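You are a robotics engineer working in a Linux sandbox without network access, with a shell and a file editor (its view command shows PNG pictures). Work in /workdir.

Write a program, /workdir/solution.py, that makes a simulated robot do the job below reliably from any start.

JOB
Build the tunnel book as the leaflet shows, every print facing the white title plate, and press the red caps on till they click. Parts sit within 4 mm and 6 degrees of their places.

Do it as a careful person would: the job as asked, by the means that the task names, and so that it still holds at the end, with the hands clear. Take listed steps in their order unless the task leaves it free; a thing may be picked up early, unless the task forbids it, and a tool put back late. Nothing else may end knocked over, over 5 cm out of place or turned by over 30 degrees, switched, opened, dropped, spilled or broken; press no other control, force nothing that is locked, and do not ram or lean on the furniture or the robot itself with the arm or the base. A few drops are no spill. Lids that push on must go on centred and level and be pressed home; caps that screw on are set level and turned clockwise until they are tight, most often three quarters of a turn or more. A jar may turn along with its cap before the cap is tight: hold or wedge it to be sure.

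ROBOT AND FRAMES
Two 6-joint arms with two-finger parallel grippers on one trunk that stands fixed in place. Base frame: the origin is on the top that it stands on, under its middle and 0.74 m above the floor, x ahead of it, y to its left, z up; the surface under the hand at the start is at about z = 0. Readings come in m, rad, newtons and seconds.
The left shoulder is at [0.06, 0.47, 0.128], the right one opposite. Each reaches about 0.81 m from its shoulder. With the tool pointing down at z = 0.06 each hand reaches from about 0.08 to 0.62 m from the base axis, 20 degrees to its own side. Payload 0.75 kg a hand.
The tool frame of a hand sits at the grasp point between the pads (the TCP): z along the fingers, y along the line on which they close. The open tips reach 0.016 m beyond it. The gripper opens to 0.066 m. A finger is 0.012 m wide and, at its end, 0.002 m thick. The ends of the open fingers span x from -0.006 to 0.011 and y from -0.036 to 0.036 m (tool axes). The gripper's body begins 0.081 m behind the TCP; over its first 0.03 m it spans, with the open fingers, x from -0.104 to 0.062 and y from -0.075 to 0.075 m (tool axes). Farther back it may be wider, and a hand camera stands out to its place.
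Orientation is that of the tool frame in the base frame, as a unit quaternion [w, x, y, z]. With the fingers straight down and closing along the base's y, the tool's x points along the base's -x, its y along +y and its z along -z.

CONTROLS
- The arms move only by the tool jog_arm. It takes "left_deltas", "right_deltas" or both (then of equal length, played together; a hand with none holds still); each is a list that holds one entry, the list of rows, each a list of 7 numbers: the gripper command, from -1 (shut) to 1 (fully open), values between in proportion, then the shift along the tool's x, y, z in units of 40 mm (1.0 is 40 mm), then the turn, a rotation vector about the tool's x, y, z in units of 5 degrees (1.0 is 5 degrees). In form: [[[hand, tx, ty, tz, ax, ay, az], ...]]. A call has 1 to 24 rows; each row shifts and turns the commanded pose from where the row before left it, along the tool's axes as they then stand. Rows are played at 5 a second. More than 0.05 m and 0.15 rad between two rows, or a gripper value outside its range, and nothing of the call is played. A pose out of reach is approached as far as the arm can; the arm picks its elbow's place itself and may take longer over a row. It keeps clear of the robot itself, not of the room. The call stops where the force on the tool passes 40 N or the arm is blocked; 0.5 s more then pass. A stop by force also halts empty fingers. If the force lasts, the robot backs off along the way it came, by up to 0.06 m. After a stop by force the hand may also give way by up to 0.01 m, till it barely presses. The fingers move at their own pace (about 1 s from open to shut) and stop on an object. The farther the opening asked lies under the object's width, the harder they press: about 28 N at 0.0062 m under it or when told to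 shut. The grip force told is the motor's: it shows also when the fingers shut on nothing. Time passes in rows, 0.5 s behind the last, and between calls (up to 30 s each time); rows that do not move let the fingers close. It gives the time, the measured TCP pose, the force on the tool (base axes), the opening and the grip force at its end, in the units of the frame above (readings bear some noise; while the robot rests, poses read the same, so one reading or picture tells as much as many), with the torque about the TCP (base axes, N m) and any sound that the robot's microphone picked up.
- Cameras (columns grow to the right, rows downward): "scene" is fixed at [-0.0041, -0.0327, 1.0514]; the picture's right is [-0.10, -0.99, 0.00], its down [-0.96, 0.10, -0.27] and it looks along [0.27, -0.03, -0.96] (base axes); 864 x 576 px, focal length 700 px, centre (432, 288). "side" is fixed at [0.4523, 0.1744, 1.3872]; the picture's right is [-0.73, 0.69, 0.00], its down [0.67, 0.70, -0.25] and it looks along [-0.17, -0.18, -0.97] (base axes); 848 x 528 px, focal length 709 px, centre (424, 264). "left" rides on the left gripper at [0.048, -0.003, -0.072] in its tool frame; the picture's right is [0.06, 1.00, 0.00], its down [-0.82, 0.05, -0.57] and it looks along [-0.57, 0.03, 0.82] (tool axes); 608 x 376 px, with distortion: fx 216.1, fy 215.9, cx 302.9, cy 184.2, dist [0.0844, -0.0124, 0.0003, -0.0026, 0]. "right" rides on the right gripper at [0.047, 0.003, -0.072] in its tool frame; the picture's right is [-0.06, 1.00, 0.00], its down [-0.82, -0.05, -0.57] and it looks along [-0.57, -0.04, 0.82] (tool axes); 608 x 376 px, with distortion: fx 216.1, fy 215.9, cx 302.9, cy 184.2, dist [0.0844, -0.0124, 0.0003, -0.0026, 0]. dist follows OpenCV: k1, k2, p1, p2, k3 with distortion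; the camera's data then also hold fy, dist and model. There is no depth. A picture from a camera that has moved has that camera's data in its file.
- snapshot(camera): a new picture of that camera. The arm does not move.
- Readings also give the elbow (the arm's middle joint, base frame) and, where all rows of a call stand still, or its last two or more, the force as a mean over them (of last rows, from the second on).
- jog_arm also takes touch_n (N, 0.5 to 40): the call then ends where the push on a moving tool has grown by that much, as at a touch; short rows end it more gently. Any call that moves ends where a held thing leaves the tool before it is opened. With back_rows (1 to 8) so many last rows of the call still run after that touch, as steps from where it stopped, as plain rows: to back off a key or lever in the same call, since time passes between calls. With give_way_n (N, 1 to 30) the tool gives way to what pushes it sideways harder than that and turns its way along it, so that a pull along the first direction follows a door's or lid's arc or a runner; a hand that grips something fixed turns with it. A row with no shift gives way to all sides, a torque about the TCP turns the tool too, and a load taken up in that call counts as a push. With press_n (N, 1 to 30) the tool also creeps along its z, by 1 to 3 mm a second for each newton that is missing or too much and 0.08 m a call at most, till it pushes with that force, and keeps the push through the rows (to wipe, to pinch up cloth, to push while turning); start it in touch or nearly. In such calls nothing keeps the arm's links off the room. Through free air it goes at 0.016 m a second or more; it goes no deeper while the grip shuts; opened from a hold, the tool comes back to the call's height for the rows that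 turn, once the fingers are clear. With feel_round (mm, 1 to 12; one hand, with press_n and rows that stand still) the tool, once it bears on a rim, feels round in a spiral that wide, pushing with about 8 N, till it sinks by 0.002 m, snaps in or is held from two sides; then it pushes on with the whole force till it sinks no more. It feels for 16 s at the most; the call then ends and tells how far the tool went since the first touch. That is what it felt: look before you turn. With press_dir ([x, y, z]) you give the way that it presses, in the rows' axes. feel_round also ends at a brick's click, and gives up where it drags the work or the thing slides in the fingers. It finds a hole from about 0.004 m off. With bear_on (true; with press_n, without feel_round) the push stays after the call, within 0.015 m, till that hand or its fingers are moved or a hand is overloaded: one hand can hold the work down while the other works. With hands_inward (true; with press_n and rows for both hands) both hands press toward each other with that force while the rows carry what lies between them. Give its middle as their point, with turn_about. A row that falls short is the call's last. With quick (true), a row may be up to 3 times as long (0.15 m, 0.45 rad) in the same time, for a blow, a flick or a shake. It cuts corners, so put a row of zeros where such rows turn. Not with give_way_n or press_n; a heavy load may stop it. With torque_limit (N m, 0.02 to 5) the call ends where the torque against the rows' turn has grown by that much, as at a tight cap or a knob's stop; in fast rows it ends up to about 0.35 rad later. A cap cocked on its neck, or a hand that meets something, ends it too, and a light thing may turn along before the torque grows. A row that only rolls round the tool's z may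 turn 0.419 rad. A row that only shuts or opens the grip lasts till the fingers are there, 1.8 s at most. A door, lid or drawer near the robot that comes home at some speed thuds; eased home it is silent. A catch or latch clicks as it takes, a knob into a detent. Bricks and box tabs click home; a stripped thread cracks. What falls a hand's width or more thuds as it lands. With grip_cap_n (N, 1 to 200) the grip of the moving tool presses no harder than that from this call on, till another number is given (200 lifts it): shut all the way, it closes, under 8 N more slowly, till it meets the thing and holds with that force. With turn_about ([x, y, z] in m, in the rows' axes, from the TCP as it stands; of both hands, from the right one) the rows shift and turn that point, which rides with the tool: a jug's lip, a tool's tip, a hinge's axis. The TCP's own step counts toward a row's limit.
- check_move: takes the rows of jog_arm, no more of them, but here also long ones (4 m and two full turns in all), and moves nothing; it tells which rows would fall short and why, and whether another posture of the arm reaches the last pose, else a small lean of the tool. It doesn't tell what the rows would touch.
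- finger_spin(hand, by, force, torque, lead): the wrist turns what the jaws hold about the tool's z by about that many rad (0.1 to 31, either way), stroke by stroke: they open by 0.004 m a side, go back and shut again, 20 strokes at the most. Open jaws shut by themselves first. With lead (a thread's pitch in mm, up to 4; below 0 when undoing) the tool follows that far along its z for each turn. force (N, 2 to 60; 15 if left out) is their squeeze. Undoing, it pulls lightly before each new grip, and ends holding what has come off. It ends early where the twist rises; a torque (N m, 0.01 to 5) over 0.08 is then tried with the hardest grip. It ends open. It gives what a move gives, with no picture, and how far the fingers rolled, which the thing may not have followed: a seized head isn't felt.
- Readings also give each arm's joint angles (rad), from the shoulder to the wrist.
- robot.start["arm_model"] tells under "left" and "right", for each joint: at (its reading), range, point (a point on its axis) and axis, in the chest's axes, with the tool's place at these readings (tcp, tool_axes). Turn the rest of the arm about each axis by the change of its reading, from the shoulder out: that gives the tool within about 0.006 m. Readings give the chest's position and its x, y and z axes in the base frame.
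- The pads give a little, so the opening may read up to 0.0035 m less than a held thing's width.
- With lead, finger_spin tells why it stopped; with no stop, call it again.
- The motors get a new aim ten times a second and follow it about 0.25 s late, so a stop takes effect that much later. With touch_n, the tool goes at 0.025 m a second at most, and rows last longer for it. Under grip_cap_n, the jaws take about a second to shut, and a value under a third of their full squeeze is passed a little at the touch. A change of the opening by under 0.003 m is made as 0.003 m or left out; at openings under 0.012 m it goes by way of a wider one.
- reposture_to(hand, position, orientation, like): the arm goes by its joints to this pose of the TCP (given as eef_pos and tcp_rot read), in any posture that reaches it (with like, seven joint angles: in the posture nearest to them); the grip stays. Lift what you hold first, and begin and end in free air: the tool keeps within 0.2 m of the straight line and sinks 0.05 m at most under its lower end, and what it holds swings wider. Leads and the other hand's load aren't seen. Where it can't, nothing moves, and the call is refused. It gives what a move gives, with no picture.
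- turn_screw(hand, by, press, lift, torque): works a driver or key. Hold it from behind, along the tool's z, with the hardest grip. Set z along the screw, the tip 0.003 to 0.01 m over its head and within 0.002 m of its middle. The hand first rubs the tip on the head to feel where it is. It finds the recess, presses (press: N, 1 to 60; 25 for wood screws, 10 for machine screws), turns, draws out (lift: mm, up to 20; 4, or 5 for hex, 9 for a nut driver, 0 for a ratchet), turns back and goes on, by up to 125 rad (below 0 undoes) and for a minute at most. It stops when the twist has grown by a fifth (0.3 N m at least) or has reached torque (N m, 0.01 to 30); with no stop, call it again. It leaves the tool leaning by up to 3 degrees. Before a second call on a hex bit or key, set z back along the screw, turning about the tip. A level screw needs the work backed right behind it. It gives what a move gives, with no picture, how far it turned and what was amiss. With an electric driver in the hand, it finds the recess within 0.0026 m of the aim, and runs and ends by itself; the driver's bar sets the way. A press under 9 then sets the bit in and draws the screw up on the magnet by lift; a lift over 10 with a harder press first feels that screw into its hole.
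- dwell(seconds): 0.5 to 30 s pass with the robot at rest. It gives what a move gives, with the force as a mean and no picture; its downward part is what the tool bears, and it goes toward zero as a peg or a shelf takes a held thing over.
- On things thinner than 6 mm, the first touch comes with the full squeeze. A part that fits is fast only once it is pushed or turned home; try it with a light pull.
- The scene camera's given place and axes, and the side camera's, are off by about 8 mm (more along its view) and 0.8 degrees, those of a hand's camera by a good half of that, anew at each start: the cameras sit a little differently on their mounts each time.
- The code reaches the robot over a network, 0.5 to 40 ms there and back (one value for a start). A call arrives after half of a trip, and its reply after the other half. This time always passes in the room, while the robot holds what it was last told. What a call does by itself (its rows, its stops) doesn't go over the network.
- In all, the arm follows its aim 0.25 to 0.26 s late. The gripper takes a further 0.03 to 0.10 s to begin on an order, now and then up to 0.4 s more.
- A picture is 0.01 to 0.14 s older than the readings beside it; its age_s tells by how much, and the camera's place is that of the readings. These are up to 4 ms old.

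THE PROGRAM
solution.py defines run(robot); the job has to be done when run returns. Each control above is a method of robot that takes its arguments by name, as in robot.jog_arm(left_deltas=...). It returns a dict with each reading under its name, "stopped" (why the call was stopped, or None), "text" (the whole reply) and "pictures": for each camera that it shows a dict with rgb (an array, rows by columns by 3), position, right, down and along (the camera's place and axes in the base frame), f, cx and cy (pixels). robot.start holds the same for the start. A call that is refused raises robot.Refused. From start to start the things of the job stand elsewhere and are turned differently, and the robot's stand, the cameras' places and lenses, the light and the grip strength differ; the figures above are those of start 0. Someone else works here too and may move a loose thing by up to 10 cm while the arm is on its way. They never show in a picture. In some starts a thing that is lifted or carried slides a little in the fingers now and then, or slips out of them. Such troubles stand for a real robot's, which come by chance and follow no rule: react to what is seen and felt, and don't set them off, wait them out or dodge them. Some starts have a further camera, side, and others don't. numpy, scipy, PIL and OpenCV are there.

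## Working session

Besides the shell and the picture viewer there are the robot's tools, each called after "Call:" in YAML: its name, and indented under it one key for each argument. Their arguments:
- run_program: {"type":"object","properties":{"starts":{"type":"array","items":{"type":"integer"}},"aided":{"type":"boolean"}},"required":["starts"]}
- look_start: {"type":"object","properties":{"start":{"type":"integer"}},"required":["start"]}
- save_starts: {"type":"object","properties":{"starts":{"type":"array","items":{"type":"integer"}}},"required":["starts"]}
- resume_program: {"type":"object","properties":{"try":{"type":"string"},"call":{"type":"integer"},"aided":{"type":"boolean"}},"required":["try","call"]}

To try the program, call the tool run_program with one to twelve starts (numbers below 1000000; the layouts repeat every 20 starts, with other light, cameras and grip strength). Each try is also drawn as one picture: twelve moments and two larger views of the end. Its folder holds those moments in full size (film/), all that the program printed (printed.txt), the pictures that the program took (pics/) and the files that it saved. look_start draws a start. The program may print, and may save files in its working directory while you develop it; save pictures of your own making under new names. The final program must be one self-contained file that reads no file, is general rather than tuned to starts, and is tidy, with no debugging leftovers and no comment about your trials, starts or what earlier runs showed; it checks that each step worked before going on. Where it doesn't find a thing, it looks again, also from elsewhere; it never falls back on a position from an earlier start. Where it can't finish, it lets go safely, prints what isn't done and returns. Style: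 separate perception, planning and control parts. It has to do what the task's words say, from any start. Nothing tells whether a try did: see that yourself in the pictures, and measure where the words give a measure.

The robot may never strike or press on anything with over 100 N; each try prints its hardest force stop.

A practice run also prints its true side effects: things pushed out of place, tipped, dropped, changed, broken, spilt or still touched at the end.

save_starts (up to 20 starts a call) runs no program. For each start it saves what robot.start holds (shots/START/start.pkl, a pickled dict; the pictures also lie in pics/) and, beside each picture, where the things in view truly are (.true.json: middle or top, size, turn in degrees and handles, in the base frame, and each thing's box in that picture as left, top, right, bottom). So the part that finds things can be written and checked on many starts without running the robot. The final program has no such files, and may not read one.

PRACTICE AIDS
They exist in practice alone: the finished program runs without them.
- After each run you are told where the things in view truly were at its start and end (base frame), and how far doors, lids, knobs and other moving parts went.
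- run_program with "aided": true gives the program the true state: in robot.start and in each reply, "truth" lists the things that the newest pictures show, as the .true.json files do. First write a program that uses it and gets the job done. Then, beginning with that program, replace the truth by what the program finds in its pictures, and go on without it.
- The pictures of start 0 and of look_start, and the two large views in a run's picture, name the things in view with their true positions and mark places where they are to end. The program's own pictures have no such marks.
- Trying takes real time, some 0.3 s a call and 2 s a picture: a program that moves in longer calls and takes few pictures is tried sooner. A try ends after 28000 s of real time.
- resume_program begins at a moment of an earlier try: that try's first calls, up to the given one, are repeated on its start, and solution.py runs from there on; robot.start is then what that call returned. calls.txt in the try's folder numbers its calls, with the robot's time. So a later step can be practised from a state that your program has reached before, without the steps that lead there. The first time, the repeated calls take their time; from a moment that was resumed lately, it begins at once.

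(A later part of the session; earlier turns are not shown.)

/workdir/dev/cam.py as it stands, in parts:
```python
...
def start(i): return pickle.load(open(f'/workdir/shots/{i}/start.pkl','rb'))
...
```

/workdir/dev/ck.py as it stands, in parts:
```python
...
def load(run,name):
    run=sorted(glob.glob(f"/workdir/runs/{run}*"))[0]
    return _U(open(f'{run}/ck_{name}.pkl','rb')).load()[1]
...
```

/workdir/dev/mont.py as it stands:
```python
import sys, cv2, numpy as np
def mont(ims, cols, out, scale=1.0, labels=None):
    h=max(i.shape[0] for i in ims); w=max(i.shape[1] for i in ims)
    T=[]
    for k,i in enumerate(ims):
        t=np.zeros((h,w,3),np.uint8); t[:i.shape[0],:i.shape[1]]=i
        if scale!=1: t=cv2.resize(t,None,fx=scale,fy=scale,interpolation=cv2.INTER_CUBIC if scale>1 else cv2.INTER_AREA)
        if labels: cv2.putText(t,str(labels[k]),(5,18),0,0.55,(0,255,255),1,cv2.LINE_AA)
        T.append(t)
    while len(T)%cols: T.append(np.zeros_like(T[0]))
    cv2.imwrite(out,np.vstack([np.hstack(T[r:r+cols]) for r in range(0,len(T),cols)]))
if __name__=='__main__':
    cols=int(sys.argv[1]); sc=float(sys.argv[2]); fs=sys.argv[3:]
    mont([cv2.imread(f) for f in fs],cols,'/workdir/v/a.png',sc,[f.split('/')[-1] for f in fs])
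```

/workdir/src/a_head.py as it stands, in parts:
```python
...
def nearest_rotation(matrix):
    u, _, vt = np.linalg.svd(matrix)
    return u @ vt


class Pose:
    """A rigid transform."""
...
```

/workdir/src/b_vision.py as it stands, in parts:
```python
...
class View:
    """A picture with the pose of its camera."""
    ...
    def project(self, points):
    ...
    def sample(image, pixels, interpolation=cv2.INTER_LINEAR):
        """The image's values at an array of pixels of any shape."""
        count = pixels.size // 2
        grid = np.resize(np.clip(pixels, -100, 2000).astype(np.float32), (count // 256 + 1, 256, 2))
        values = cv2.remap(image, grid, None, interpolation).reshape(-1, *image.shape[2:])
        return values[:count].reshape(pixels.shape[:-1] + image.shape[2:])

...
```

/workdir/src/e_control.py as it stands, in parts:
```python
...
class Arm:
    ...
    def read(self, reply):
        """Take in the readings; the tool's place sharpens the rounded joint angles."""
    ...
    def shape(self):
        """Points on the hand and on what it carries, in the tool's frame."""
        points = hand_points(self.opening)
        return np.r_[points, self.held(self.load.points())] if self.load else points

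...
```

```bash
cd /workdir && sed -n 290,560p src/f_job.py; cat dev/z_dev.py dev/j.sh dev/build.sh dev/sum.sh dev/ck.py
```

```text
            arm.blank_fingers(views[1])
        self.weigh(arm, views)
        return base

    def check_standing(self, arm, part):
        view = arm.look()
        fit = see_standing(view, part.pose, OUTLINES[part.kind], self.screens(arm, part))
        dbg('  standing', part.name, fit.agreeing, fit.tried, part.pose.step_to(fit.pose) * 1e3)
        keep(view, part=fit.pose, kind=part.kind)

    # ---------------------------------------------------------------- cards and pillars

    def insert_card(self, name, x):
        arm, observer = self.left, self.right
        card = next(part for part in self.world.parts if part.name == name)
        if np.linalg.norm(observer.tool.p - self.CARD_WATCH.p) > 0.01:
            observer.set_opening(OPEN)
            self.go(observer, self.CARD_WATCH)
        if not arm.load:
            self.take(arm, card, self.CARD_GRASP)
        seat = self.lower_card(arm, observer, x)
        card.built = True
        self.leave(arm, seat, 0.013)
        self.check_standing(observer, card)

    def lower_card(self, arm, observer, x, error=np.zeros(3)):
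        """A low corner taps its way into the slot and is drawn to its end; then the card is levelled and lowered."""
        slot, foot = Pose(X * x), np.array([Y, -Y]) * CARD_HALF[1]

        def at(short, depth, tilt, aside=0):
            corner = np.array([aside, 1000 * SLOT_HALF[1] - short, 1000 * BASE_Z - depth]) / 1000 + error
            return slot @ Pose(corner, turn(-X * np.radians(tilt))) @ Pose(foot[1])

        def corners_in_slot():
            return 1000 * ((slot.inverse() @ arm.tool @ arm.held)(foot) - BASE_Z * Z)

        def note(label):
            dbg('  ' + label, (corners_in_slot() - np.array([Y, -Y]) * 55.6).ravel())

        self.go(arm, at(5, -20, 9.5, 3.5) @ arm.held.inverse())
        slot = self.sight(arm, observer) @ slot
        for reach in (3.5, 6):
            arm.slide(at(5, -12, 9.5, reach) @ arm.held.inverse(), 0.006)
            arm.settle(at(5, -12, 9.5, reach) @ arm.held.inverse(), arm.held(foot), (0.001, 0.0015, 0.003))
            if arm.tap(arm.held(foot[0]), slot(BASE_Z * Z)[2], -X * reach / 500):
                break
        else:
            raise Trouble("a card didn't find its slot")
        note('peck')
        (aside, along, low), (_, _, high) = corners_in_slot() - 1000 * error
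        short, tilt = 1000 * SLOT_HALF[1] - along, np.degrees((high - low) / (2000 * CARD_HALF[1]))
        arm.guide([at(short, depth, tilt, aside) for depth in (6, 7, 8)])
        note('deeper')
        arm.guide([at(*stage, aside) for stage in np.linspace((short, 8, tilt), (-2, 10, tilt), 7)[1:]])
        note('dragged')
        arm.guide([at(*stage, aside) for stage in np.linspace((-2, 10, tilt), (-2.7, 12, 1), 7)[1:]] + [at(-0.5, 12.5, 0, aside)])
        note('level')
        self.sight(arm, observer)
        note('seen')
        if corners_in_slot()[:, 2].max() > -3.5:
            arm.slide(arm.tool.shifted(0.03 * Z), 0.007, False)
            raise Trouble("a card didn't enter its slot")
        arm.guide([at(0.6, depth, 0) for depth in (13.5, 14.5, 15.5)])
        arm.settle(at(0.6, 15.5, 0) @ arm.held.inverse(), [np.zeros(3)], (0.001, 0.0015, 0.002), 3)
        note('down')
        return slot.shifted(SEAT_Z * Z)

    def insert_pillar(self):
        """The tilted foot is dragged until its rim drops into the hole; then the pillar is set upright and lowered."""
        arm, place = self.bring("pillar")
        pillar, hole = arm.load, np.r_[place.p[:2], BASE_Z]
        way = drag_direction(arm, place, np.radians(12), self.world.around(arm))
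        inward = 0.0007 * unit((arm.shoulder - hole) * (1, 1, 0))

        def at(beyond, depth, tilt):
            rim = hole + inward * (tilt > 0) + way * (PILLAR_RADIUS + beyond / 1000) - Z * depth / 1000
            return Pose(rim, turn(np.cross(Z, way) * np.radians(tilt))) @ Pose(-PILLAR_RADIUS * way, place.R)

        def depth():
            return BASE_Z - (arm.tool @ arm.held).p[2]

        self.go(arm, at(0, -25, 0) @ arm.held.inverse())
        self.weigh(arm)
        arm.slide(at(-2, -11, 12) @ arm.held.inverse(), 0.012)
        view = arm.look()
        self.weigh(arm, [view])
        hole = see_hole(view, hole, self.screens(arm))
        arm.slide(at(-3, -2.5, 12) @ arm.held.inverse(), 0.004)
        arm.settle(at(-3, -2.5, 12) @ arm.held.inverse(), [arm.held.p], (0.001, 0.001, 0.002))
        arm.guide([at(-3, down, 12) for down in (0, 2, 3.5)])
        arm.swing(arm.held.p, 0.008 * way)
        dbg('  dragged', way, ((arm.tool @ arm.held).p - hole) * 1e3)
        arm.guide([at(*stage) for stage in ((4, 5.5, 10), (3.5, 7, 7), (2.5, 8.5, 4), (1.5, 10, 2), (0.5, 11, 0))])
        dbg('  upright', ((arm.tool @ arm.held).p - hole) * 1e3)
        if depth() < 0.0025:
            arm.guide([at(0, 1, 0)])
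            arm.feel_round()
            dbg('  felt', ((arm.tool @ arm.held).p - hole) * 1e3)
        if depth() > 0.0025:
            arm.guide([at(0, down, 0) for down in np.linspace(min(15, 1000 * depth()), 17.5, 4)[1:]])
            dbg('  lowered', ((arm.tool @ arm.held).p - hole) * 1e3)
        if depth() < 0.011:
            arm.guide([at(0, down, 0) for down in np.linspace(1000 * depth(), -10, 5)[1:]])
            raise Trouble("a pillar didn't enter its hole")
        pillar.built = True
        self.leave(arm, at(0, 1000 * (BASE_Z - SEAT_Z), 0), 0.026)
        self.check_standing(arm, pillar)

    # ---------------------------------------------------------------- rails and caps

    def seats(self, kind):
        """The free seats for pillars, rails or caps, the left ones first."""
        if kind == "rail":
            seats = [Pose((0, y, RAIL_Z)) for _, y in HOLES[::2]]
        else:
            seats = [Pose((*hole, CAP_Z if kind == "cap" else SEAT_Z)) for hole in HOLES]
        taken = [part.pose.p for part in self.world.of_kind(kind, True)]
        return [seat for seat in seats if all(np.linalg.norm(seat.p - p) > 0.02 for p in taken)]

    def allot(self, kind, extra=()):
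        """Share the loose parts out among the free seats: for each seat its part's mover, and the transfer if there is one."""
        self.find_loose_parts()
        movers, seats = [Mover(self.world, part) for part in self.world.of_kind(kind, False)], self.seats(kind)
        if kind == "pillar":
            movers, seats = movers[:1], seats[:1]
        table = [[mover.direct(mover.part.pose, seat, extra) for mover in movers] for seat in seats]
        eases = np.array([[min(transfer.ease, Mover.GOOD) if transfer else -1 for transfer in row] for row in table])
        dbg('allot', kind, eases.ravel() * 100)
        return [(seats[i], movers[j], table[i][j]) for i, j in zip(*linear_sum_assignment(-eases))]

    def lay_out(self):
        """Put those parts on the table in front that couldn't be fitted from where they lie once the book stands."""
        for kind in self.COUNTS:
            for _ in range(self.COUNTS[kind] + 3):
                awkward = (mover.relay(seat) for seat, mover, transfer in self.allot(kind, [FINISHED_BOOK])
                           if not transfer or transfer.ease < 0.5)
                if not self.shift(next(filter(None, awkward), None)):
                    break

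    def fetch(self, transfer):
        self.park(self.world.other(transfer.arm))
        transfer.part.pose = transfer.source
        self.take(transfer.arm, transfer.part, transfer.grasp)

    def shift(self, transfer):
        """Move a loose part to another place, and see how it has come to rest; tells whether there was one to move."""
        if not transfer:
            return False
        arm, part, place = transfer.arm, transfer.part, transfer.place
        dbg('shift', arm.side, part.kind, transfer.source.p * 1e3, place.p * 1e3, place.R[:, 2], transfer.ease)
        self.fetch(transfer)
        self.go(arm, (place @ transfer.grasp).shifted(self.RISE * Z))
        self.weigh(arm)
        arm.slide(place.shifted(0.008 * Z) @ arm.held.inverse(), 0.012)
        arm.settle(place.shifted(0.008 * Z) @ arm.held.inverse(), [arm.held.p], 0.0015)
        arm.guide([place.shifted(0.004 * Z), place])
        self.leave(arm, place)
        if part.kind in self.COUNTS:
            self.world.parts.remove(part)
            self.inspect(part.kind, Pose(part.middle(), place.R))
        return True

    def bring(self, kind):
        """Get hold of the next rail or cap; gives the arm and the pose in which the part is to sit."""
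        for _ in range(4):
            if any(arm.load for arm in self.world.arms):
                return self.carrying.arm, self.carrying.place
            seat, mover, self.carrying = self.allot(kind)[0]
            if self.carrying:
                self.fetch(self.carrying)
            elif not self.shift(mover.relay(seat)):
                break
        raise Trouble(f"no {kind} can be brought to its seat")

    def sight_pin(self, arm, near, axes, offset):
        """Hover so that the pin near a place shows beside the load, at an offset in its axes; gives the pin's tip."""
        pillar = min(self.world.of_kind("pillar", True), key=lambda pillar: np.linalg.norm((pillar.pose.p - near)[:2]))
        for farther in (1.0, 1.25, 0.85):
            hover = Pose(pillar.pose(Z * PIN_TOP) - axes @ (np.array(offset) * (farther, farther, 1)), axes)
            self.go(arm, hover @ arm.held.inverse())
            view = arm.look()
            view.blank_out([self.weigh(arm, [view])(SOLIDS[arm.load.kind])], 2)
            boxes = self.screens(arm, pillar, arm.load, *self.world.of_kind("rail", True))
            fit = see_pin(view, pillar.pose, pillar_outline if arm.load.kind == "rail" else pin_outline, boxes)
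            dbg('  pin', fit.agreeing, fit.tried, (fit.pose(Z * PIN_TOP) - pillar.pose(Z * PIN_TOP)) * 1e3, fit.pose(Z * PIN_TOP) * 1e3)
            keep(view, part=fit.pose, kind='pillar')
            if convincing(fit):
                pillar.pose = fit.pose
                break
        return pillar.pose(Z * PIN_TOP)

    def fit_rail(self):
        """The rail is lowered level over both pins of its side."""
        arm, place = self.bring("rail")
        rail, holes = arm.load, np.array([-X, X]) * RAIL_HOLE_X
        offset = (0.02, 0.032 * np.sign(place.R[1, 1] * place.p[1]), -0.03)
        pins = np.array([self.sight_pin(arm, hole, place.R, offset) for hole in place(holes)])
        along = unit((pins[1] - pins[0]) * (1, 1, 0))
        seat = Pose((*pins.mean(0)[:2], RAIL_Z), np.c_[along, np.cross(Z, along), Z])
        arm.slide(seat.shifted(0.035 * Z) @ arm.held.inverse())
        arm.slide(seat.shifted(0.022 * Z) @ arm.held.inverse(), 0.008)
        arm.settle(seat.shifted(0.022 * Z) @ arm.held.inverse(), arm.held(holes), (0.0008, 0.0008, 0.002))
        arm.guide([seat.shifted(height * Z) for height in (0.0195, 0.017, 0.015, 0.013, 0.011)])
        ends = self.weigh(arm)(holes)
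        dbg('  ends', (ends - seat(holes)).ravel() * 1e3)
        if ends[:, 2].max() > RAIL_Z + 0.0148:
            arm.slide(arm.tool.shifted(0.02 * Z), 0.007, False)
            raise Trouble("a rail didn't go over its pins")
        arm.guide([seat.shifted(height * Z) for height in (0.006, 0.003, 0.001)])
        dbg('  ends', ((arm.tool @ arm.held)(holes) - seat(holes)).ravel() * 1e3)
        rail.built = True
        self.leave(arm, seat)
        view = arm.look()
        fit = see_again(view, "rail", seat, self.screens(arm, rail))
        dbg('  rail lies', fit.agreeing, fit.tried, seat.step_to(fit.pose) * 1e3)
        keep(view, part=fit.pose, kind="rail")

    def fit_cap(self):
        """The cap is set over the tip of its pin and pressed down until it clicks."""
        arm, place = self.bring("cap")
        cap, pin = arm.load, self.sight_pin(arm, place.p, place.R, (0.025, 0, -0.022))
        seat = Pose((*pin[:2], CAP_Z), place.R)
        arm.slide(seat.shifted(0.022 * Z) @ arm.held.inverse(), 0.012)
        arm.slide(seat.shifted(0.012 * Z) @ arm.held.inverse(), 0.01)
        arm.settle(seat.shifted(0.012 * Z) @ arm.held.inverse(), [arm.held.p], (0.0006, 0.0006, 0.002), 8)
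        arm.guide([seat.shifted(height * Z) for height in (0.0095, 0.0075, 0.0055, 0.004, 0.0025)])
        cap.snapped = "snap" in arm.heard
        dbg('  cap at', ((arm.tool @ arm.held).p - seat.p) * 1e3, cap.snapped)
        if (arm.tool @ arm.held).p[2] > CAP_Z + 0.006 and not cap.snapped:
            arm.slide(arm.tool.shifted(0.02 * Z), 0.007, False)
            raise Trouble("a cap didn't go over its pin")
        cap.built = True
        if arm is self.world.nearest_arm(seat.p) and not cap.snapped:
            cap.snapped = arm.press()
        self.leave_cap(arm, seat)

    def leave_cap(self, arm, seat):
        cap = arm.load
        self.leave(arm, seat)
        view = arm.look()
        fit = see_again(view, "cap", seat, self.screens(arm, cap))
        dbg('  cap sits', fit.agreeing, fit.tried, seat.step_to(fit.pose) * 1e3, cap.snapped)
        keep(view, part=fit.pose, kind="cap")

    def press_caps(self):
        """Caps that haven't snapped home yet are gripped by the nearer hand and pressed."""
        for cap in self.world.of_kind("cap", True):
            if not cap.snapped:
                arm, mover = self.world.nearest_arm(cap.pose.p), Mover(self.world, cap)
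                options = [(*mover.best(arm, grasp, [cap.pose @ spin for spin in SPINS["cap"]]), grasp)
                           for grasp in FITTING_GRASPS["cap"]]
                _, cap.pose, grasp = max(options, key=lambda option: min(option[0], Mover.GOOD))
                self.park(self.world.other(arm))
                self.grip(arm, cap, grasp)
                cap.snapped = arm.press()
                self.leave_cap(arm, cap.pose)
                if not cap.snapped:
                    raise Trouble("a cap didn't click")


def run(robot):
    builder = restore() if RESUME else Builder(robot)
    builder.build()


# ---------------------------------------------------------------- development wrapper
import pickle, time, sys, traceback, io, os
class Recorder:
    def __init__(s, robot):
        s._r = robot; s.start = robot.start; s.Refused = robot.Refused; s.log = []; s.base = 0; s.time = 0.0
    def __getattr__(s, name):
        def call(**kw):
            try: out = getattr(s._r, name)(**kw)
            except s.Refused as e:
                s.log.append(dict(name=name, kw=kw, refused=str(e))); raise
            keep = dict(out); keep['pictures'] = {c: {k: v for k, v in p.items() if k != 'rgb'} for c, p in out.get('pictures', {}).items()}
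            s.log.append(dict(name=name, kw=kw, out=keep)); s.time = out.get('time', s.time)
            for c, p in out.get('pictures', {}).items():
                os.makedirs('im', exist_ok=True); cv2.imwrite('im/%04d.png' % ncall(), np.asarray(p['rgb'])[..., ::-1])
            return out
        return call
    def save(s):
        pickle.dump(dict(start=s.start, log=s.log, base=s.base), open('log.pkl', 'wb'))
_LOG = []; _REC = [None]; _VIEWS = {}
def ncall(): return _REC[0].base + len(_REC[0].log)
def dbg(*a):
    _LOG.append(f'[{ncall()} {_REC[0].time:.0f}s] ' + ' '.join(np.array2string(x, precision=1, suppress_small=True, max_line_width=250) if isinstance(x, np.ndarray) else f'{x:.2f}' if isinstance(x, float) else str(x) for x in a))
def keep(view, **more):
    _VIEWS[ncall()] = dict(p=view.pose.p, R=view.pose.R, focal=view.focal, centre=view.centre, lens=view.lens, **{k: (v.p, v.R) if isinstance(v, Pose) else v for k, v in more.items()})
class _P(pickle.Pickler):
    def persistent_id(s, o):
        if isinstance(o, Recorder): return 'robot'
        if isinstance(o, type) and globals().get(o.__name__) is o and o.__module__ == __name__: return 'class ' + o.__name__
class _U(pickle.Unpickler):
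    def persistent_load(s, k): return _REC[0] if k == 'robot' else globals()[k[6:]]
def checkpoint(name, obj):
    dbg('CHECKPOINT', name, ncall())
    with open(f'ck_{name}.pkl', 'wb') as f: _P(f).dump((ncall(), obj))
def fixup(B):
    if '/028_' in RESUME:
        for a in B.world.arms: a.offset = a.offset - (0, 0.0135, 0.007, -0.002, 0, 0)
    for p in B.world.parts: p.__dict__.setdefault("snapped", False)
    P = B.world.parts; pil = [p for p in P if p.kind == "pillar"]
    if not any(p.built for p in pil) and pil[0].pose.p[0] == -0.08: P.remove(pil[0]); P.append(pil[0])
def restore():
    with open(RESUME, 'rb') as f: _REC[0].base, obj = _U(f).load()
    fixup(obj); return obj
_inner = run
def run(robot):
    r = Recorder(robot); _REC[0] = r
    try: _inner(r)
    except BaseException:
        dbg(traceback.format_exc()); print("EXC")
    finally:
        r.save(); open('dbg.txt', 'w').write('\n'.join(_LOG) + '\n'); pickle.dump(_VIEWS, open('views.pkl', 'wb'))
#!/bin/bash
# usage: j.sh [STOP] [checkpoint]
cd /workdir; RESUME=$2 dev/build.sh src/a_head.py src/b_vision.py src/c_parts.py src/d_plan.py src/e_control.py src/f_job.py
echo "STOP = ${1:-None}" >> solution.py
#!/bin/bash
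# usage: [RESUME=runs/x/ck_y.pkl] build.sh files...
cd /workdir; cat "$@" dev/z_dev.py > solution.py
if [ -n "$RESUME" ]; then echo "RESUME = '/workdir/$RESUME'" >> solution.py; else echo "RESUME = None" >> solution.py; fi
python3 -c "import ast;ast.parse(open('solution.py').read())"
#!/bin/bash
# summary of the last N runs
cd /workdir; for d in $(ls -d runs/* | tail -${1:-1}); do echo "== $d $(grep -c STEP $d/dbg.txt) steps; last: $(grep STEP $d/dbg.txt | tail -1) | $(tail -n 3 $d/printed.txt | head -c 150 | tr '\n' ' ')"; grep -E "TROUBLE|LOST|Error|refused|felt" $d/dbg.txt | cut -c1-130 | head -${2:-8}; done
exec(open('/workdir/dev/lib.py').read())
for _f in ('e_control','f_job'):
    exec(compile(open(f'/workdir/src/{_f}.py').read(), _f, 'exec'))
def dbg(*a): print(*a)
def keep(*a,**k): pass
class _U(pickle.Unpickler):
    def persistent_load(s,k): return None if k=='robot' else globals()[k[6:]]
def load(run,name):
    run=sorted(glob.glob(f"/workdir/runs/{run}*"))[0]
    return _U(open(f'{run}/ck_{name}.pkl','rb')).load()[1]
def show(run,ns,cols=2,scale=1.5,crop=None,out='a',gamma=0.8):
    ims=[]
    for n in ns:
        v=kept(run,n); c=Canvas(v,scale,crop,gamma)
        if 'part' in v.more:
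            P=v.more['part']; c.dots(P(OUTLINES[v.more['kind']](P.inverse()(v.pose.p)).points),r=1 if scale>2 else 0)
        ims.append(c.im)
    mont(ims,cols,f'/workdir/v/{out}.png',1.0,ns)
```

```bash
cd /workdir && cat src/c_parts.py
```

```text
# --------------------------------------------------------------------------------------
# The parts' outlines, each in its own frame
# --------------------------------------------------------------------------------------

PIN = revolved([(PIN_RADIUS, PILLAR_HEIGHT), (PIN_RADIUS, PIN_TOP - 0.003), (PIN_TIP_RADIUS, PIN_TOP)])
CAP = revolved([(CAP_RADIUS, 0)] + [(CAP_RADIUS * np.cos(a), CAP_WALL + (CAP_HEIGHT - CAP_WALL) * np.sin(a))
                                    for a in np.radians([0, 20, 40, 60, 80])])
SOLIDS = {"rail": corners(*BLOCKS["rail"]), "cap": CAP}


def card_outline(eye):
    parts = [silhouette(corners(*BLOCKS["card"]), eye, 70, ANY)]
    if abs(eye[0]) < 0.01:
        ends = [np.array([0, s * CARD_HALF[1], CARD_HEIGHT]) for s in (-1, 1)]
        parts += [line(end - 0.0005 * X, end + 0.0005 * X, 3, Y, ANY) for end in ends]
    return join(parts)


def pillar_outline(eye):
    bearing, distance = np.arctan2(eye[1], eye[0]), np.hypot(eye[0], eye[1])
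    parts = [arc(Z * PILLAR_HEIGHT, PILLAR_RADIUS, 24, -1, ANY, bearing, 1.5 * np.pi), silhouette(PIN, eye, 24, WARMTH)]
    if distance > 1.2 * PILLAR_RADIUS:
        parts.append(cylinder_sides(PILLAR_RADIUS, 0, PILLAR_HEIGHT, eye, 36, ANY))
        parts.append(arc(np.zeros(3), PILLAR_RADIUS, 20, -1, ANY, bearing, 2 * np.arccos(PILLAR_RADIUS / distance)))
    return join(parts)


def pin_outline(eye):
    """The part of a pin that stands above the rail."""
    return silhouette(np.maximum(PIN, (-1, -1, PILLAR_HEIGHT + RAIL_HEIGHT - 0.002)), eye, 30, WARMTH)


def rail_outline(eye):
    holes = [arc(np.array([s * RAIL_HOLE_X, 0, RAIL_HEIGHT]), RAIL_HOLE_RADIUS, 12, 1, ANY) for s in (-1, 1)]
    ends = [np.array([s * RAIL_HALF[0], 0, RAIL_HEIGHT * (s * eye[0] < RAIL_HALF[0])]) for s in (-1, 1)]
    return join([silhouette(corners(*BLOCKS["rail"]), eye, 70, ANY)] + holes
                + [line(end - 0.013 * Y, end + 0.013 * Y, 6, X, ANY) for end in ends])


def cap_outline(eye):
    parts = [silhouette(CAP, eye, 48, REDNESS)]
    if unit(eye)[2] < -0.35:
        parts.append(arc(np.zeros(3), CAP_BORE, 16, 1, RED))
    return join(parts)


def base_outline(eye, slots, holes):
    parts = [arc(np.r_[hole, BASE_Z], HOLE_RADIUS, 20, 1, WARMTH) for hole in holes]
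    parts += [line((*a, BASE_Z), (*b, BASE_Z), 5, -normal, BLUE) for a, b, normal in rectangle_sides(*PLATE)]
    for x in slots:
        for s in (-1, 1):
            lip = np.array([x + s * SLOT_HALF[0], 0, BASE_Z - SLOT_CHAMFER])
            parts.append(line(lip - 0.052 * Y, lip + 0.052 * Y, 8, s * X, WARMTH))
    return join(parts)


OUTLINES = {"card": card_outline, "pillar": pillar_outline, "rail": rail_outline, "cap": cap_outline}


# --------------------------------------------------------------------------------------
# Finding the parts
# --------------------------------------------------------------------------------------

def merit(fit):
    return fit.agreeing - 0.4 * fit.tried


def convincing(fit, share=0.6):
    return fit.agreeing >= max(15, share * fit.tried)


def board_grey(view, boxes):
    """The colour of the grey board in a view, which tells the light and the camera's cast."""
    axes = np.linspace(BOARD[0][:2], BOARD[1][:2], 60)[1:-1].T
    points = np.stack(np.meshgrid(*axes, FLOOR_Z), -1).reshape(-1, 3)
    points = points[view.sees(points, boxes) & (gaps(points, boxes) > 0.004)]
    return np.median(view.colours(points), 0) if len(points) > 30 else np.full(3, view.smooth.mean())


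def gaps(points, boxes):
    return np.min([(np.abs((points - pose.p) @ pose.R) - half).max(-1) for pose, half in boxes], 0)


def read_prints(view, boxes):
    """For each print, the rack's slot that holds it, and how far the worst colour is from its print."""
    patch = np.array([(-CARD_HALF[0], s * y, z) for s in (-1, 1)
                      for y in np.linspace(0.030, 0.048, 4) for z in np.linspace(0.085, 0.096, 4)])
    seen = np.array([np.median(view.colours(patch + (x, RACK_Y, FLOOR_Z)), 0) for x in RACK_X])
    ratios = np.log(np.maximum(seen, 1))[None] - np.log(board_grey(view, boxes) * list(PRINTS.values()))[:, None]
    ratios -= np.log(np.maximum(seen, 1)).mean() - np.log(board_grey(view, boxes) * list(PRINTS.values())).mean()
    distances = np.linalg.norm(ratios - 0.7 * ratios.mean(-1, keepdims=True), axis=-1)
    prints, slots = linear_sum_assignment(distances ** 2)
    return slots, distances[prints, slots].max()


class Floor:
    """What some views show on board and table, seen from above: how red and how brown each spot is."""

    CELL = 0.002
    LOW, HIGH = np.array([-0.34, -0.56]), np.array([0.30, 0.42])

    def __init__(self, views, boxes):
        axes = [np.arange(a, b, self.CELL) for a, b in zip(self.LOW, self.HIGH)]
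        self.grid = np.stack(np.meshgrid(*axes, 0.0, indexing="ij"), -1)[:, :, 0]
        self.grid[..., 2] = floor_under(self.grid) + 0.008
        points = self.grid.reshape(-1, 3)
        free = np.flatnonzero(gaps(points, boxes) > 0.002)
        sums = np.zeros((len(points), 3))
        for view in views:
            cells = free[view.sees(points[free])]
            cells = cells[~hidden(view.pose.p, points[cells], boxes)]
            grey = board_grey(view, boxes)
            red, green, blue = (view.colours(points[cells]) * grey.mean() / grey).T
            tint, warmth = np.array([red + blue - 2 * green, red - green]) / (red + green + blue + 30)
            weight = unit(view.pose.p - points[cells])[:, 2] ** 4 / (view.pose.p[2] - points[cells, 2])
            sums[cells] += weight[:, None] * np.c_[np.ones(len(cells)), tint > 0.22, (tint > 0) & (tint < 0.22) & (warmth > 0.03)]
        weights, red, brown = np.moveaxis(sums.reshape(self.grid.shape).astype(np.float32), -1, 0)
        self.seen = (weights > 0.2).astype(np.float32)
        self.red, self.brown = (self.seen * field / np.maximum(weights, 1e-6) for field in (red, brown))

    def caps(self):
        """The middles of the red spots of a cap's size."""
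        disc = cv2.getStructuringElement(cv2.MORPH_ELLIPSE, (9, 9)).astype(np.float32)
        cover = cv2.GaussianBlur(cv2.filter2D(self.red, -1, disc / disc.sum()), (0, 0), 1)
        found = []
        while cover.max() > 0.4 and len(found) < 8:
            i, j = np.unravel_index(cover.argmax(), cover.shape)
            found.append(self.grid[i, j].copy())
            cv2.circle(cover, (int(j), int(i)), 8, 0, -1)
        return found

    def rails(self):
        """The poses of the brown bars of a rail's size, as if lying flat."""
        axis = np.arange(-50, 51) * self.CELL
        yaws = np.radians(np.arange(0, 180, 4))
        brown, found = self.brown.copy(), []
        while len(found) < 2:
            best = (0.45, None)
            for yaw in yaws:
                local = np.abs(np.stack(np.meshgrid(axis, axis, 0, indexing="ij"), -1)[:, :, 0] @ turn(Z * yaw))[..., :2]
                inside, around = ((local < np.add(RAIL_HALF, margin)).all(-1) for margin in (0, 0.008))
                stencil = (inside - 0.4 * (around & ~inside)) / inside.sum()
                score = cv2.filter2D(brown, -1, stencil.astype(np.float32), borderType=cv2.BORDER_CONSTANT)
                i, j = np.unravel_index(score.argmax(), score.shape)
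                if score[i, j] > best[0]:
                    best = score[i, j], Pose(self.grid[i, j] - 0.008 * Z, turn(Z * yaw))
            if best[1] is None:
                break
            found.append(best[1])
            brown[(np.abs((self.grid - best[1].p) @ best[1].R)[..., :2] < np.add(RAIL_HALF, 0.002)).all(-1)] = 0
        return found


def rail_rests(flat):
    """The ways a rail may rest at a place: flat, or tipped over an edge of the board."""
    rests = [Pose((*flat.p[:2], z), flat.R) for z in (0, FLOOR_Z) if z in floor_under(flat(0.3 * corners(*BLOCKS["rail"])))]
    for (a, _, normal) in rectangle_sides(*BOARD):
        hinge = Pose((*a, FLOOR_Z))
        level = Pose((*flat.p[:2], FLOOR_Z), flat.R)
        beyond = (level(corners(*BLOCKS["rail"])) - hinge.p) @ normal
        if beyond.mean() > -0.008 and beyond.min() < 0.005:
            for scale in (0.8, 1.0, 1.25):
                tip = np.arcsin(min(0.7, scale * FLOOR_Z / beyond.max()))
                rests.append(Pose(hinge.p, turn(np.cross(Z, normal) * tip)) @ hinge.inverse() @ level)
    return rests


def see_rail(view, flat, boxes):
    """The pose of a loose rail in a close view, given roughly where it lies."""
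    fits = []
    for rest in rail_rests(flat):
        steps = sweep((0.008, 0.008, 0, 0, 0, 0.1), [0.002] * 3 + [0.02] * 3)
        prior = trust((0.005, 0.005, 0.002), (0.06, 0.02, 0.1), rest.R)
        for start in search_thing([view], rail_outline, rest, rest, steps, 2, 2.5):
            fits.append(fit_thing([view], rail_outline, start, boxes, prior, (5, 3, 2, 1.5)))
    return max(fits, key=merit)


def cap_resting(middle, axis):
    """The pose of a cap with its middle above a place and its dome along an axis; its y axis is level."""
    across = unit(np.cross(Z, axis)) if abs(axis[2]) < 0.9 else Y
    height = floor_under(middle) + (CAP_RADIUS if abs(axis[2]) < 0.9 else CAP_HEIGHT / 2)
    return Pose(np.r_[middle[:2], height] - axis * CAP_HEIGHT / 2, np.c_[np.cross(across, axis), across, axis])


def see_cap(view, middle, boxes):
    """The pose of a loose cap in a close view from above: upright, upside down or on its side."""
    fits = []
    for axis in [Z, -Z] + [heading(azimuth) for azimuth in range(0, 360, 30)]:
        rest = cap_resting(middle, axis)
        frame = Pose(rest(Z * CAP_HEIGHT / 2))
        start, = search_thing([view], cap_outline, rest, frame, level_sweep(0.004, 0.001), 1, 2.5)
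        prior = trust((0.003, 0.003, 0.0007), (0.01, 0.01, 0.3 if axis[2] == 0 else 0.01))
        fits.append(fit_thing([view], cap_outline, start, boxes, prior, (4, 3, 2, 1.5), start(Z * CAP_HEIGHT / 2)))
    return max(fits, key=merit)


def see_again(view, kind, pose, boxes):
    """The pose of a loose part that ought to lie within a few millimetres of where it was seen."""
    prior = trust((0.003, 0.003, 0.001), (0.01, 0.01, 0.02))
    starts = [pose] + search_thing([view], OUTLINES[kind], pose, Pose(pose.p), level_sweep(0.004, 0.001), 2)
    return max((fit_thing([view], OUTLINES[kind], start, boxes, prior, (4, 3, 2, 1.5)) for start in starts), key=merit)


def squared(held):
    """A pose in the hand, set midway between the pads and parallel to them."""
    across = held.R[:, np.abs(held.R[1]).argmax()]
    return Pose(held.p * (1, 0, 1), turn(np.cross(across * np.sign(across[1]), Y)) @ held.R)


def see_in_hand(views, tool, kind, held, boxes):
    """Where a gripped part is: it may have slid along the pads and turned between them, and a round one may rock."""
    outline_from, pinch = OUTLINES[kind], Pose(tool(Z * 0.008), tool.R)
    rock = 0.05 if kind == "pillar" else 0.02
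    prior = trust((0.003, 0.0006, 0.003), (rock, 0.1, 0.01), tool.R)

    def fitted(start):
        return fit_thing(views, outline_from, start, boxes, prior, (5, 3, 2, 1.5), pinch.p)

    fits = [fitted(tool @ held), fitted(tool @ squared(held))]
    for scale, share in ((1, 0.85), (3, 0.7)):
        if convincing(max(fits, key=merit), share):
            break
        steps = scatter((0.002 * scale, 0.0004, 0.002 * scale, rock, 0.04 * scale, 0), 4000 * scale)
        fits += map(fitted, search_thing(views, outline_from, tool @ squared(held), pinch, steps, 4, 2))
    return max(fits, key=merit)


def see_base(view, slots, holes, boxes):
    """Where the base, which has some play in its fence, stands in a view."""
    prior = trust((0.0012, 0.0012, 0.0004), (0.002, 0.002, 0.006))
    fit = fit_thing([view], lambda eye: base_outline(eye, slots, holes), Pose(), boxes, prior, (4, 3, 2, 1.5))
    return fit.pose if convincing(fit) else Pose()


def see_standing(view, part, outline_from, boxes):
    """Where a part stands in a slot or hole, in which it may lean a little."""
    foot = Pose(part.p + 0.009 * Z)
    prior = trust((0.001, 0.001, 0.002), (0.02, 0.02, 0.01))
    steps = sweep((0, 0, 0, 0.05, 0.05, 0), [0.007] * 6)
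    return max((fit_thing([view], outline_from, start, boxes, prior, (3, 2, 1.5), foot.p)
                for start in search_thing([view], outline_from, part, foot, steps, 2)), key=merit)


def see_pin(view, pillar, outline_from, boxes):
    """How a pillar stands in its hole, chiefly by its pin."""
    foot, steps = Pose(pillar.p), sweep((0, 0, 0, 0.06, 0.06, 0), [0.006] * 6)
    prior = trust((0.0015, 0.0015, 0.0003), (0.02, 0.02, 0.001))
    return max((fit_thing([view], outline_from, start, boxes, prior, (3, 2, 1.5))
                for start in search_thing([view], outline_from, pillar, foot, steps, 3)), key=merit)


def see_hole(view, hole, boxes):
    """The middle of an empty hole in the base's top, which may lie a little off its place."""
    rim = arc(np.zeros(3), HOLE_RADIUS, 30, 1, WARMTH)
    start, = search_thing([view], lambda eye: rim, Pose(hole), Pose(hole), level_sweep(0.003, 0.001), 1)
    fit = fit_thing([view], lambda eye: rim, start, boxes, trust((0.002, 0.002, 0.0002), 0.001), (3, 2, 1.5))
    dbg('  hole', fit.agreeing, fit.tried, (fit.pose.p - hole) * 1e3)
    return fit.pose.p if convincing(fit, 0.45) else hole
```

```bash
cd /workdir && ls runs | tail -12 && grep -n -B12 -A3 "TROUBLE" runs/028_start4/dbg.txt | cut -c1-170 | head -30 && cat > dev/t_b.py <<'E'
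exec(open('/workdir/dev/ck.py').read())
L=pickle.load(open('/workdir/runs/028_start4/log.pkl','rb'))['log']
for n in (75,76,77):
    o=L[n]['out']; print(n+1,L[n]['name'],len(list(L[n]['kw'].values())[0][0]) if L[n]['name']=='jog_arm' else '',o['right_eef_pos'],o['right_joint angles'],o['right_elbow'],o['stopped'])
print(L[77]['out']['text'][:900])
print(L[0]['out']['text'][:200])
st=pickle.load(open('/workdir/runs/028_start4/log.pkl','rb'))['start']
print(st['arm_model']['right']['range'])
E
python3 dev/t_b.py
```

```text
028_start3
028_start4
028_start5
028_start6
028_start7
028_start8
029_start0
030_start0
031_start2
032_start6
033_start2
034_start2
65-[65 113s]   go right [-146.6 -244.4   48.9] 8
66-[67 116s] inspect cap [-176. -226.    8.] -> [-175.4 -225.1   -0.2] [0. 0. 1.] 48 48
67-[67 116s] CHECKPOINT 6 67
68-[67 116s] STEP 6 laying out rails and caps 0
69-[67 116s] allot rail [-100. -100.   85.   85.]
70-[67 116s] shift right rail [   1.4 -271.1   18.2] [-185.    38.     0.5] [0. 0. 1.] 0.66
71-[68 119s]   go right [  26.4 -271.4   78.1] 12
72-[70 122s]   before rail 55 66 [-1.   0.1 -0.5  0.  -0.5 -3.6]
73-[73 124s]     settled 2 [-0.5  0.2 -0.9]
74-[74 126s]     settled 0 [-0.5 -0.   0.1]
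75-[75 127s]   gripped 30.90
76-[77 129s]   go right [-185.    63.    60.5] 53
77:[79 134s] TROUBLE the right arm stopped: stopped in row 17 (right hand): the arm was blocked (upper arm on something outside); the commanded pose is now the measured o
78-[79 134s] CHECKPOINT t79 79
79-[79 134s] STEP 6 laying out rails and caps 1
80-[79 134s] allot rail [-100. -100.   85.   85.]
81-[79 134s] shift right rail [   0.4 -270.9   17.7] [-185.    38.     0.5] [0. 0. 1.] 0.66
82-[80 138s]   go right [  25.4 -271.4   77.7] 11
83-[82 141s]   before rail 4 66 [ 2.4  1.4 -0.1  0.4  0.6 -8.8]
84:[82 141s] TROUBLE a rail isn't where it was
85-[82 141s] CHECKPOINT t82 82
86-[82 141s] LOST rail 0.04
87-[82 141s] Traceback (most recent call last):
76 jog_arm 5 [0.3065, -0.2503, 0.0618] [0.712, 0.052, 0.0, 2.094, 0.03, 0.979, 0.707] [0.117, -0.421, 0.4251] None
77 jog_arm 1 [0.306, -0.2499, 0.077] [0.712, 0.023, 0.0, 2.072, 0.035, 1.028, 0.696] [0.1099, -0.4271, 0.427] None
78 jog_arm 24 [0.2267, -0.1497, 0.3404] [1.141, -0.548, 0.0, 2.012, -0.143, 0.677, 0.873] [0.016, -0.5662, 0.415] stopped in row 17 (right hand): the arm was blocked (upper arm on something outside); the commanded pose is now the measured one
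time: 133.8
left_eef_pos: [0.2536, 0.348, 0.2462]
left_tcp_rot: [0.14, 0.705, -0.681, 0.14]
left_ft_force: [-1.2, -1.2, -1.2]
left_torque: [0.04, -0.22, 0.11]
left_opening: 0.0659
left_grip_force: 0.0
left_joint angles: [0.225, -0.538, 0.0, 2.061, 0.387, 1.52, 1.831]
left_elbow: [-0.0401, 0.4931, 0.416]
right_eef_pos: [0.2267, -0.1497, 0.3404]
right_tcp_rot: [0.311, -0.144, 0.863, 0.37]
right_ft_force: [2.9, 0.9, 2.2]
right_torque: [0.16, 0.01, 0.04]
right_opening: 0.0309
right_grip_force: 33.0
right_joint angles: [1.141, -0.548, 0.0, 2.012, -0.143, 0.677, 0.873]
right_elbow: [0.016, -0.5662, 0.415]
right joints allow a turn about the tool's z of: [2.094, -3.84]
the right upper arm leant on something, up to 61 N
chest position: [0.0001, 0.0001, 0.1282]
chest axes: [[1.0, 0.0, 0.0], [0.0, 1.0, 0.0], [0.0, 0.0, 1.0]]
hardest press of base, trunk or arm so far: 60 N
stops so far: 1
stopped 
time: 0.8
left_eef_pos: [0.3266, 0.1376, 0.2344]
left_tcp_rot: [-0.004, 0.0, 1.0, 0.006]
left_ft_force: [1.7, -1.6, 4.1]
left_torque: [-0.04, -0.01, -0.02]
left_opening: 0.0659
left_grip_force: 0.0
le
[[-3.05433, 3.05433], [-1.81514, 1.22173], [0.0, 0.0], [0.03491, 3.10669], [-3.05433, 3.05433], [-1.8326, 2.19911], [-3.05433, 3.05433]]
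```

```bash
cd /workdir && ls runs/028_start4 runs/028_start4/film; ls shots/4 shots/4/pics; python3 -c "
import json,glob
for f in sorted(glob.glob('shots/4/pics/*true.json'))[:4]:
    d=json.load(open(f)); 
    print(f,[ (t['name']) for t in (d if isinstance(d,list) else d.get('things',[]))])
"
```

```text
runs/028_start4:
calls.txt
ck_1.pkl
ck_2.pkl
ck_3.pkl
ck_4.pkl
ck_5.pkl
ck_6.pkl
ck_t79.pkl
ck_t82.pkl
dbg.txt
film
film.png
im
log.pkl
pics
printed.txt
solution.py
views.pkl

runs/028_start4/film:
00_0s.png
01_12s.png
02_19s.png
03_33s.png
04_50s.png
05_63s.png
06_74s.png
07_88s.png
08_101s.png
09_119s.png
10_126s.png
11_141s.png
shots/4:
pics
start.pkl

shots/4/pics:
000_left.json
000_left.png
000_left.true.json
000_right.json
000_right.png
000_right.true.json
000_scene.json
000_scene.png
000_scene.true.json
000_side.json
000_side.png
000_side.true.json
shots/4/pics/000_left.true.json ['black scene card', 'green scene card', 'teal scene card', 'blue scene card', 'purple scene card', 'orange scene card', 'pillar', 'pillar', 'pillar', 'pillar', 'top rail', 'top rail', 'red end cap', 'red end cap', 'red end cap', 'red end cap']
shots/4/pics/000_right.true.json ['black scene card', 'green scene card', 'teal scene card', 'blue scene card', 'purple scene card', 'orange scene card', 'pillar', 'pillar', 'pillar', 'pillar', 'top rail', 'top rail', 'red end cap', 'red end cap', 'red end cap', 'red end cap']
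shots/4/pics/000_scene.true.json ['black scene card', 'green scene card', 'teal scene card', 'blue scene card', 'purple scene card', 'orange scene card', 'pillar', 'pillar', 'pillar', 'pillar', 'top rail', 'top rail', 'red end cap', 'red end cap', 'red end cap', 'red end cap']
shots/4/pics/000_side.true.json ['black scene card', 'green scene card', 'teal scene card', 'blue scene card', 'purple scene card', 'orange scene card', 'pillar', 'pillar', 'pillar', 'pillar', 'top rail', 'top rail', 'red end cap', 'red end cap', 'red end cap', 'red end cap']
```

```bash
cd /workdir && python3 -c "
import cv2,numpy as np
a=cv2.imread('shots/4/pics/000_scene.png');b=cv2.imread('shots/4/pics/000_side.png');c=cv2.imread('runs/028_start4/film/11_141s.png')
print(a.shape,b.shape,c.shape)
h=480
r=lambda i:cv2.resize(i,(int(i.shape[1]*h/i.shape[0]),h))
cv2.imwrite('v/a.png',np.hstack([r(b),r(c)]))
"
```

```text
(576, 864, 3) (528, 848, 3) (400, 640, 3)
```

View /workdir/v/a.png

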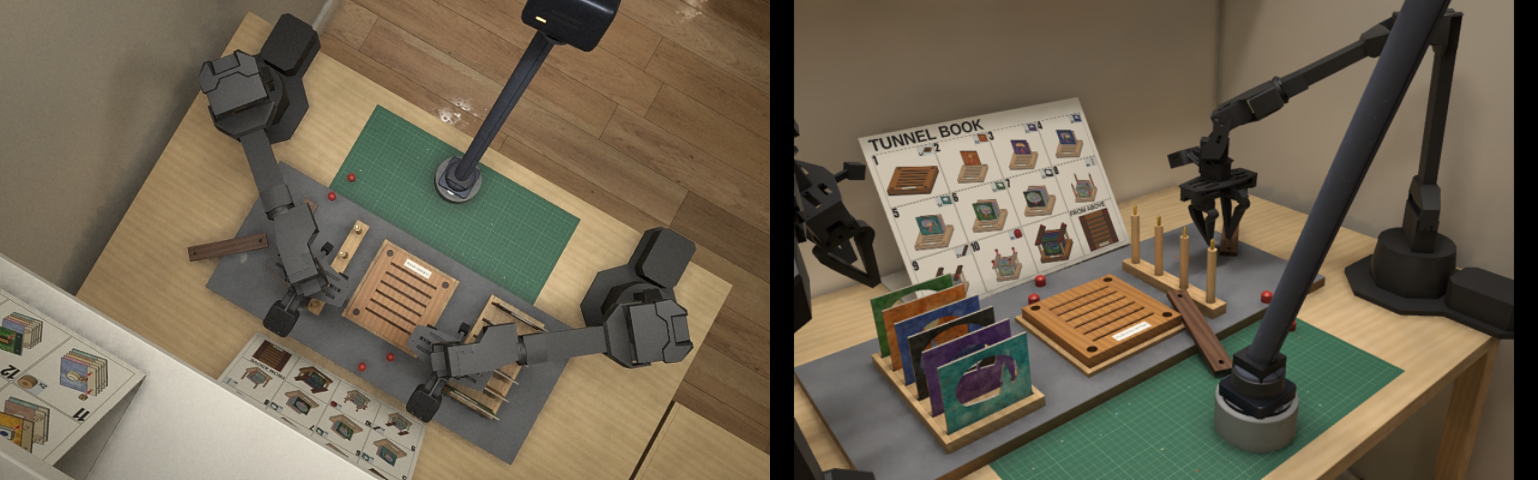

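```bash
cd /workdir && python3 -c "
import cv2,numpy as np
ims=[cv2.resize(cv2.imread(f'shots/{k}/pics/000_scene.png'),(360,240),interpolation=cv2.INTER_AREA) for k in range(20)]
for k,i in enumerate(ims): cv2.putText(i,str(k),(5,20),0,0.7,(0,255,255),2)
cv2.imwrite('v/a.png',np.vstack([np.hstack(ims[r*5:r*5+5]) for r in range(4)]))
"
```

```text
(no output)
```

View /workdir/v/a.png

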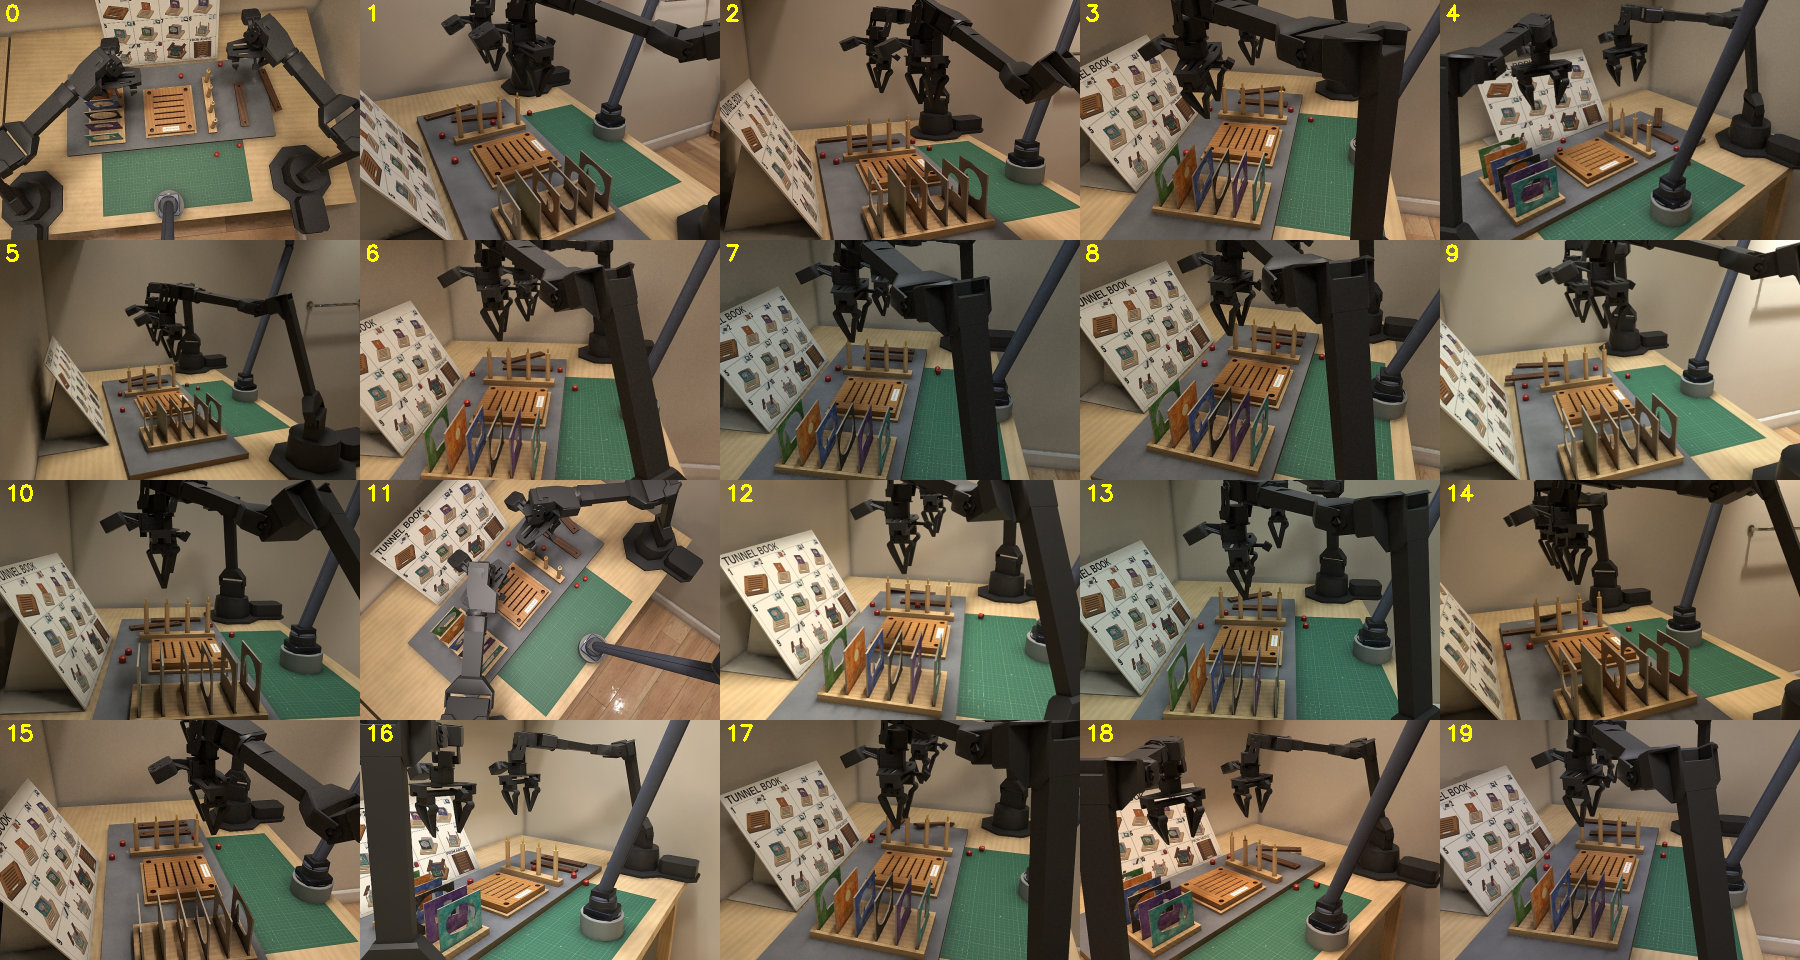

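```bash
cd /workdir && cat > dev/t_wall.py <<'E'
exec(open('/workdir/dev/lib.py').read())
import json
ims=[]
for k,cam in ((0,'scene'),(4,'side'),(11,'scene')):
    st=pickle.load(open(f'shots/{k}/start.pkl','rb')); p=st['pictures'][cam]
    v=View(p,Pose(p['position'],nearest_rotation(np.array([p['right'],p['down'],p['along']]).T)))
    xs=np.arange(0.9,-0.25,-0.0025); ys=np.arange(0.1,-0.8,-0.0025)
    g=np.stack(np.meshgrid(xs,ys,0.0,indexing='ij'),-1)[:,:,0]
    im=v.sample(v.rgb,v.project(g))[...,::-1].copy()
    for y in (-0.55,-0.6,-0.65,-0.7): j=int((0.1-y)/0.0025); im[::4,j]=(0,0,255)
    for x in (0.6,0.7,0.8): i=int((0.9-x)/0.0025); im[i,::4]=(0,0,255)
    ims.append(im)
cv2.imwrite('v/a.png',np.hstack(ims))
E
python3 dev/t_wall.py
```

```text
(no output)
```

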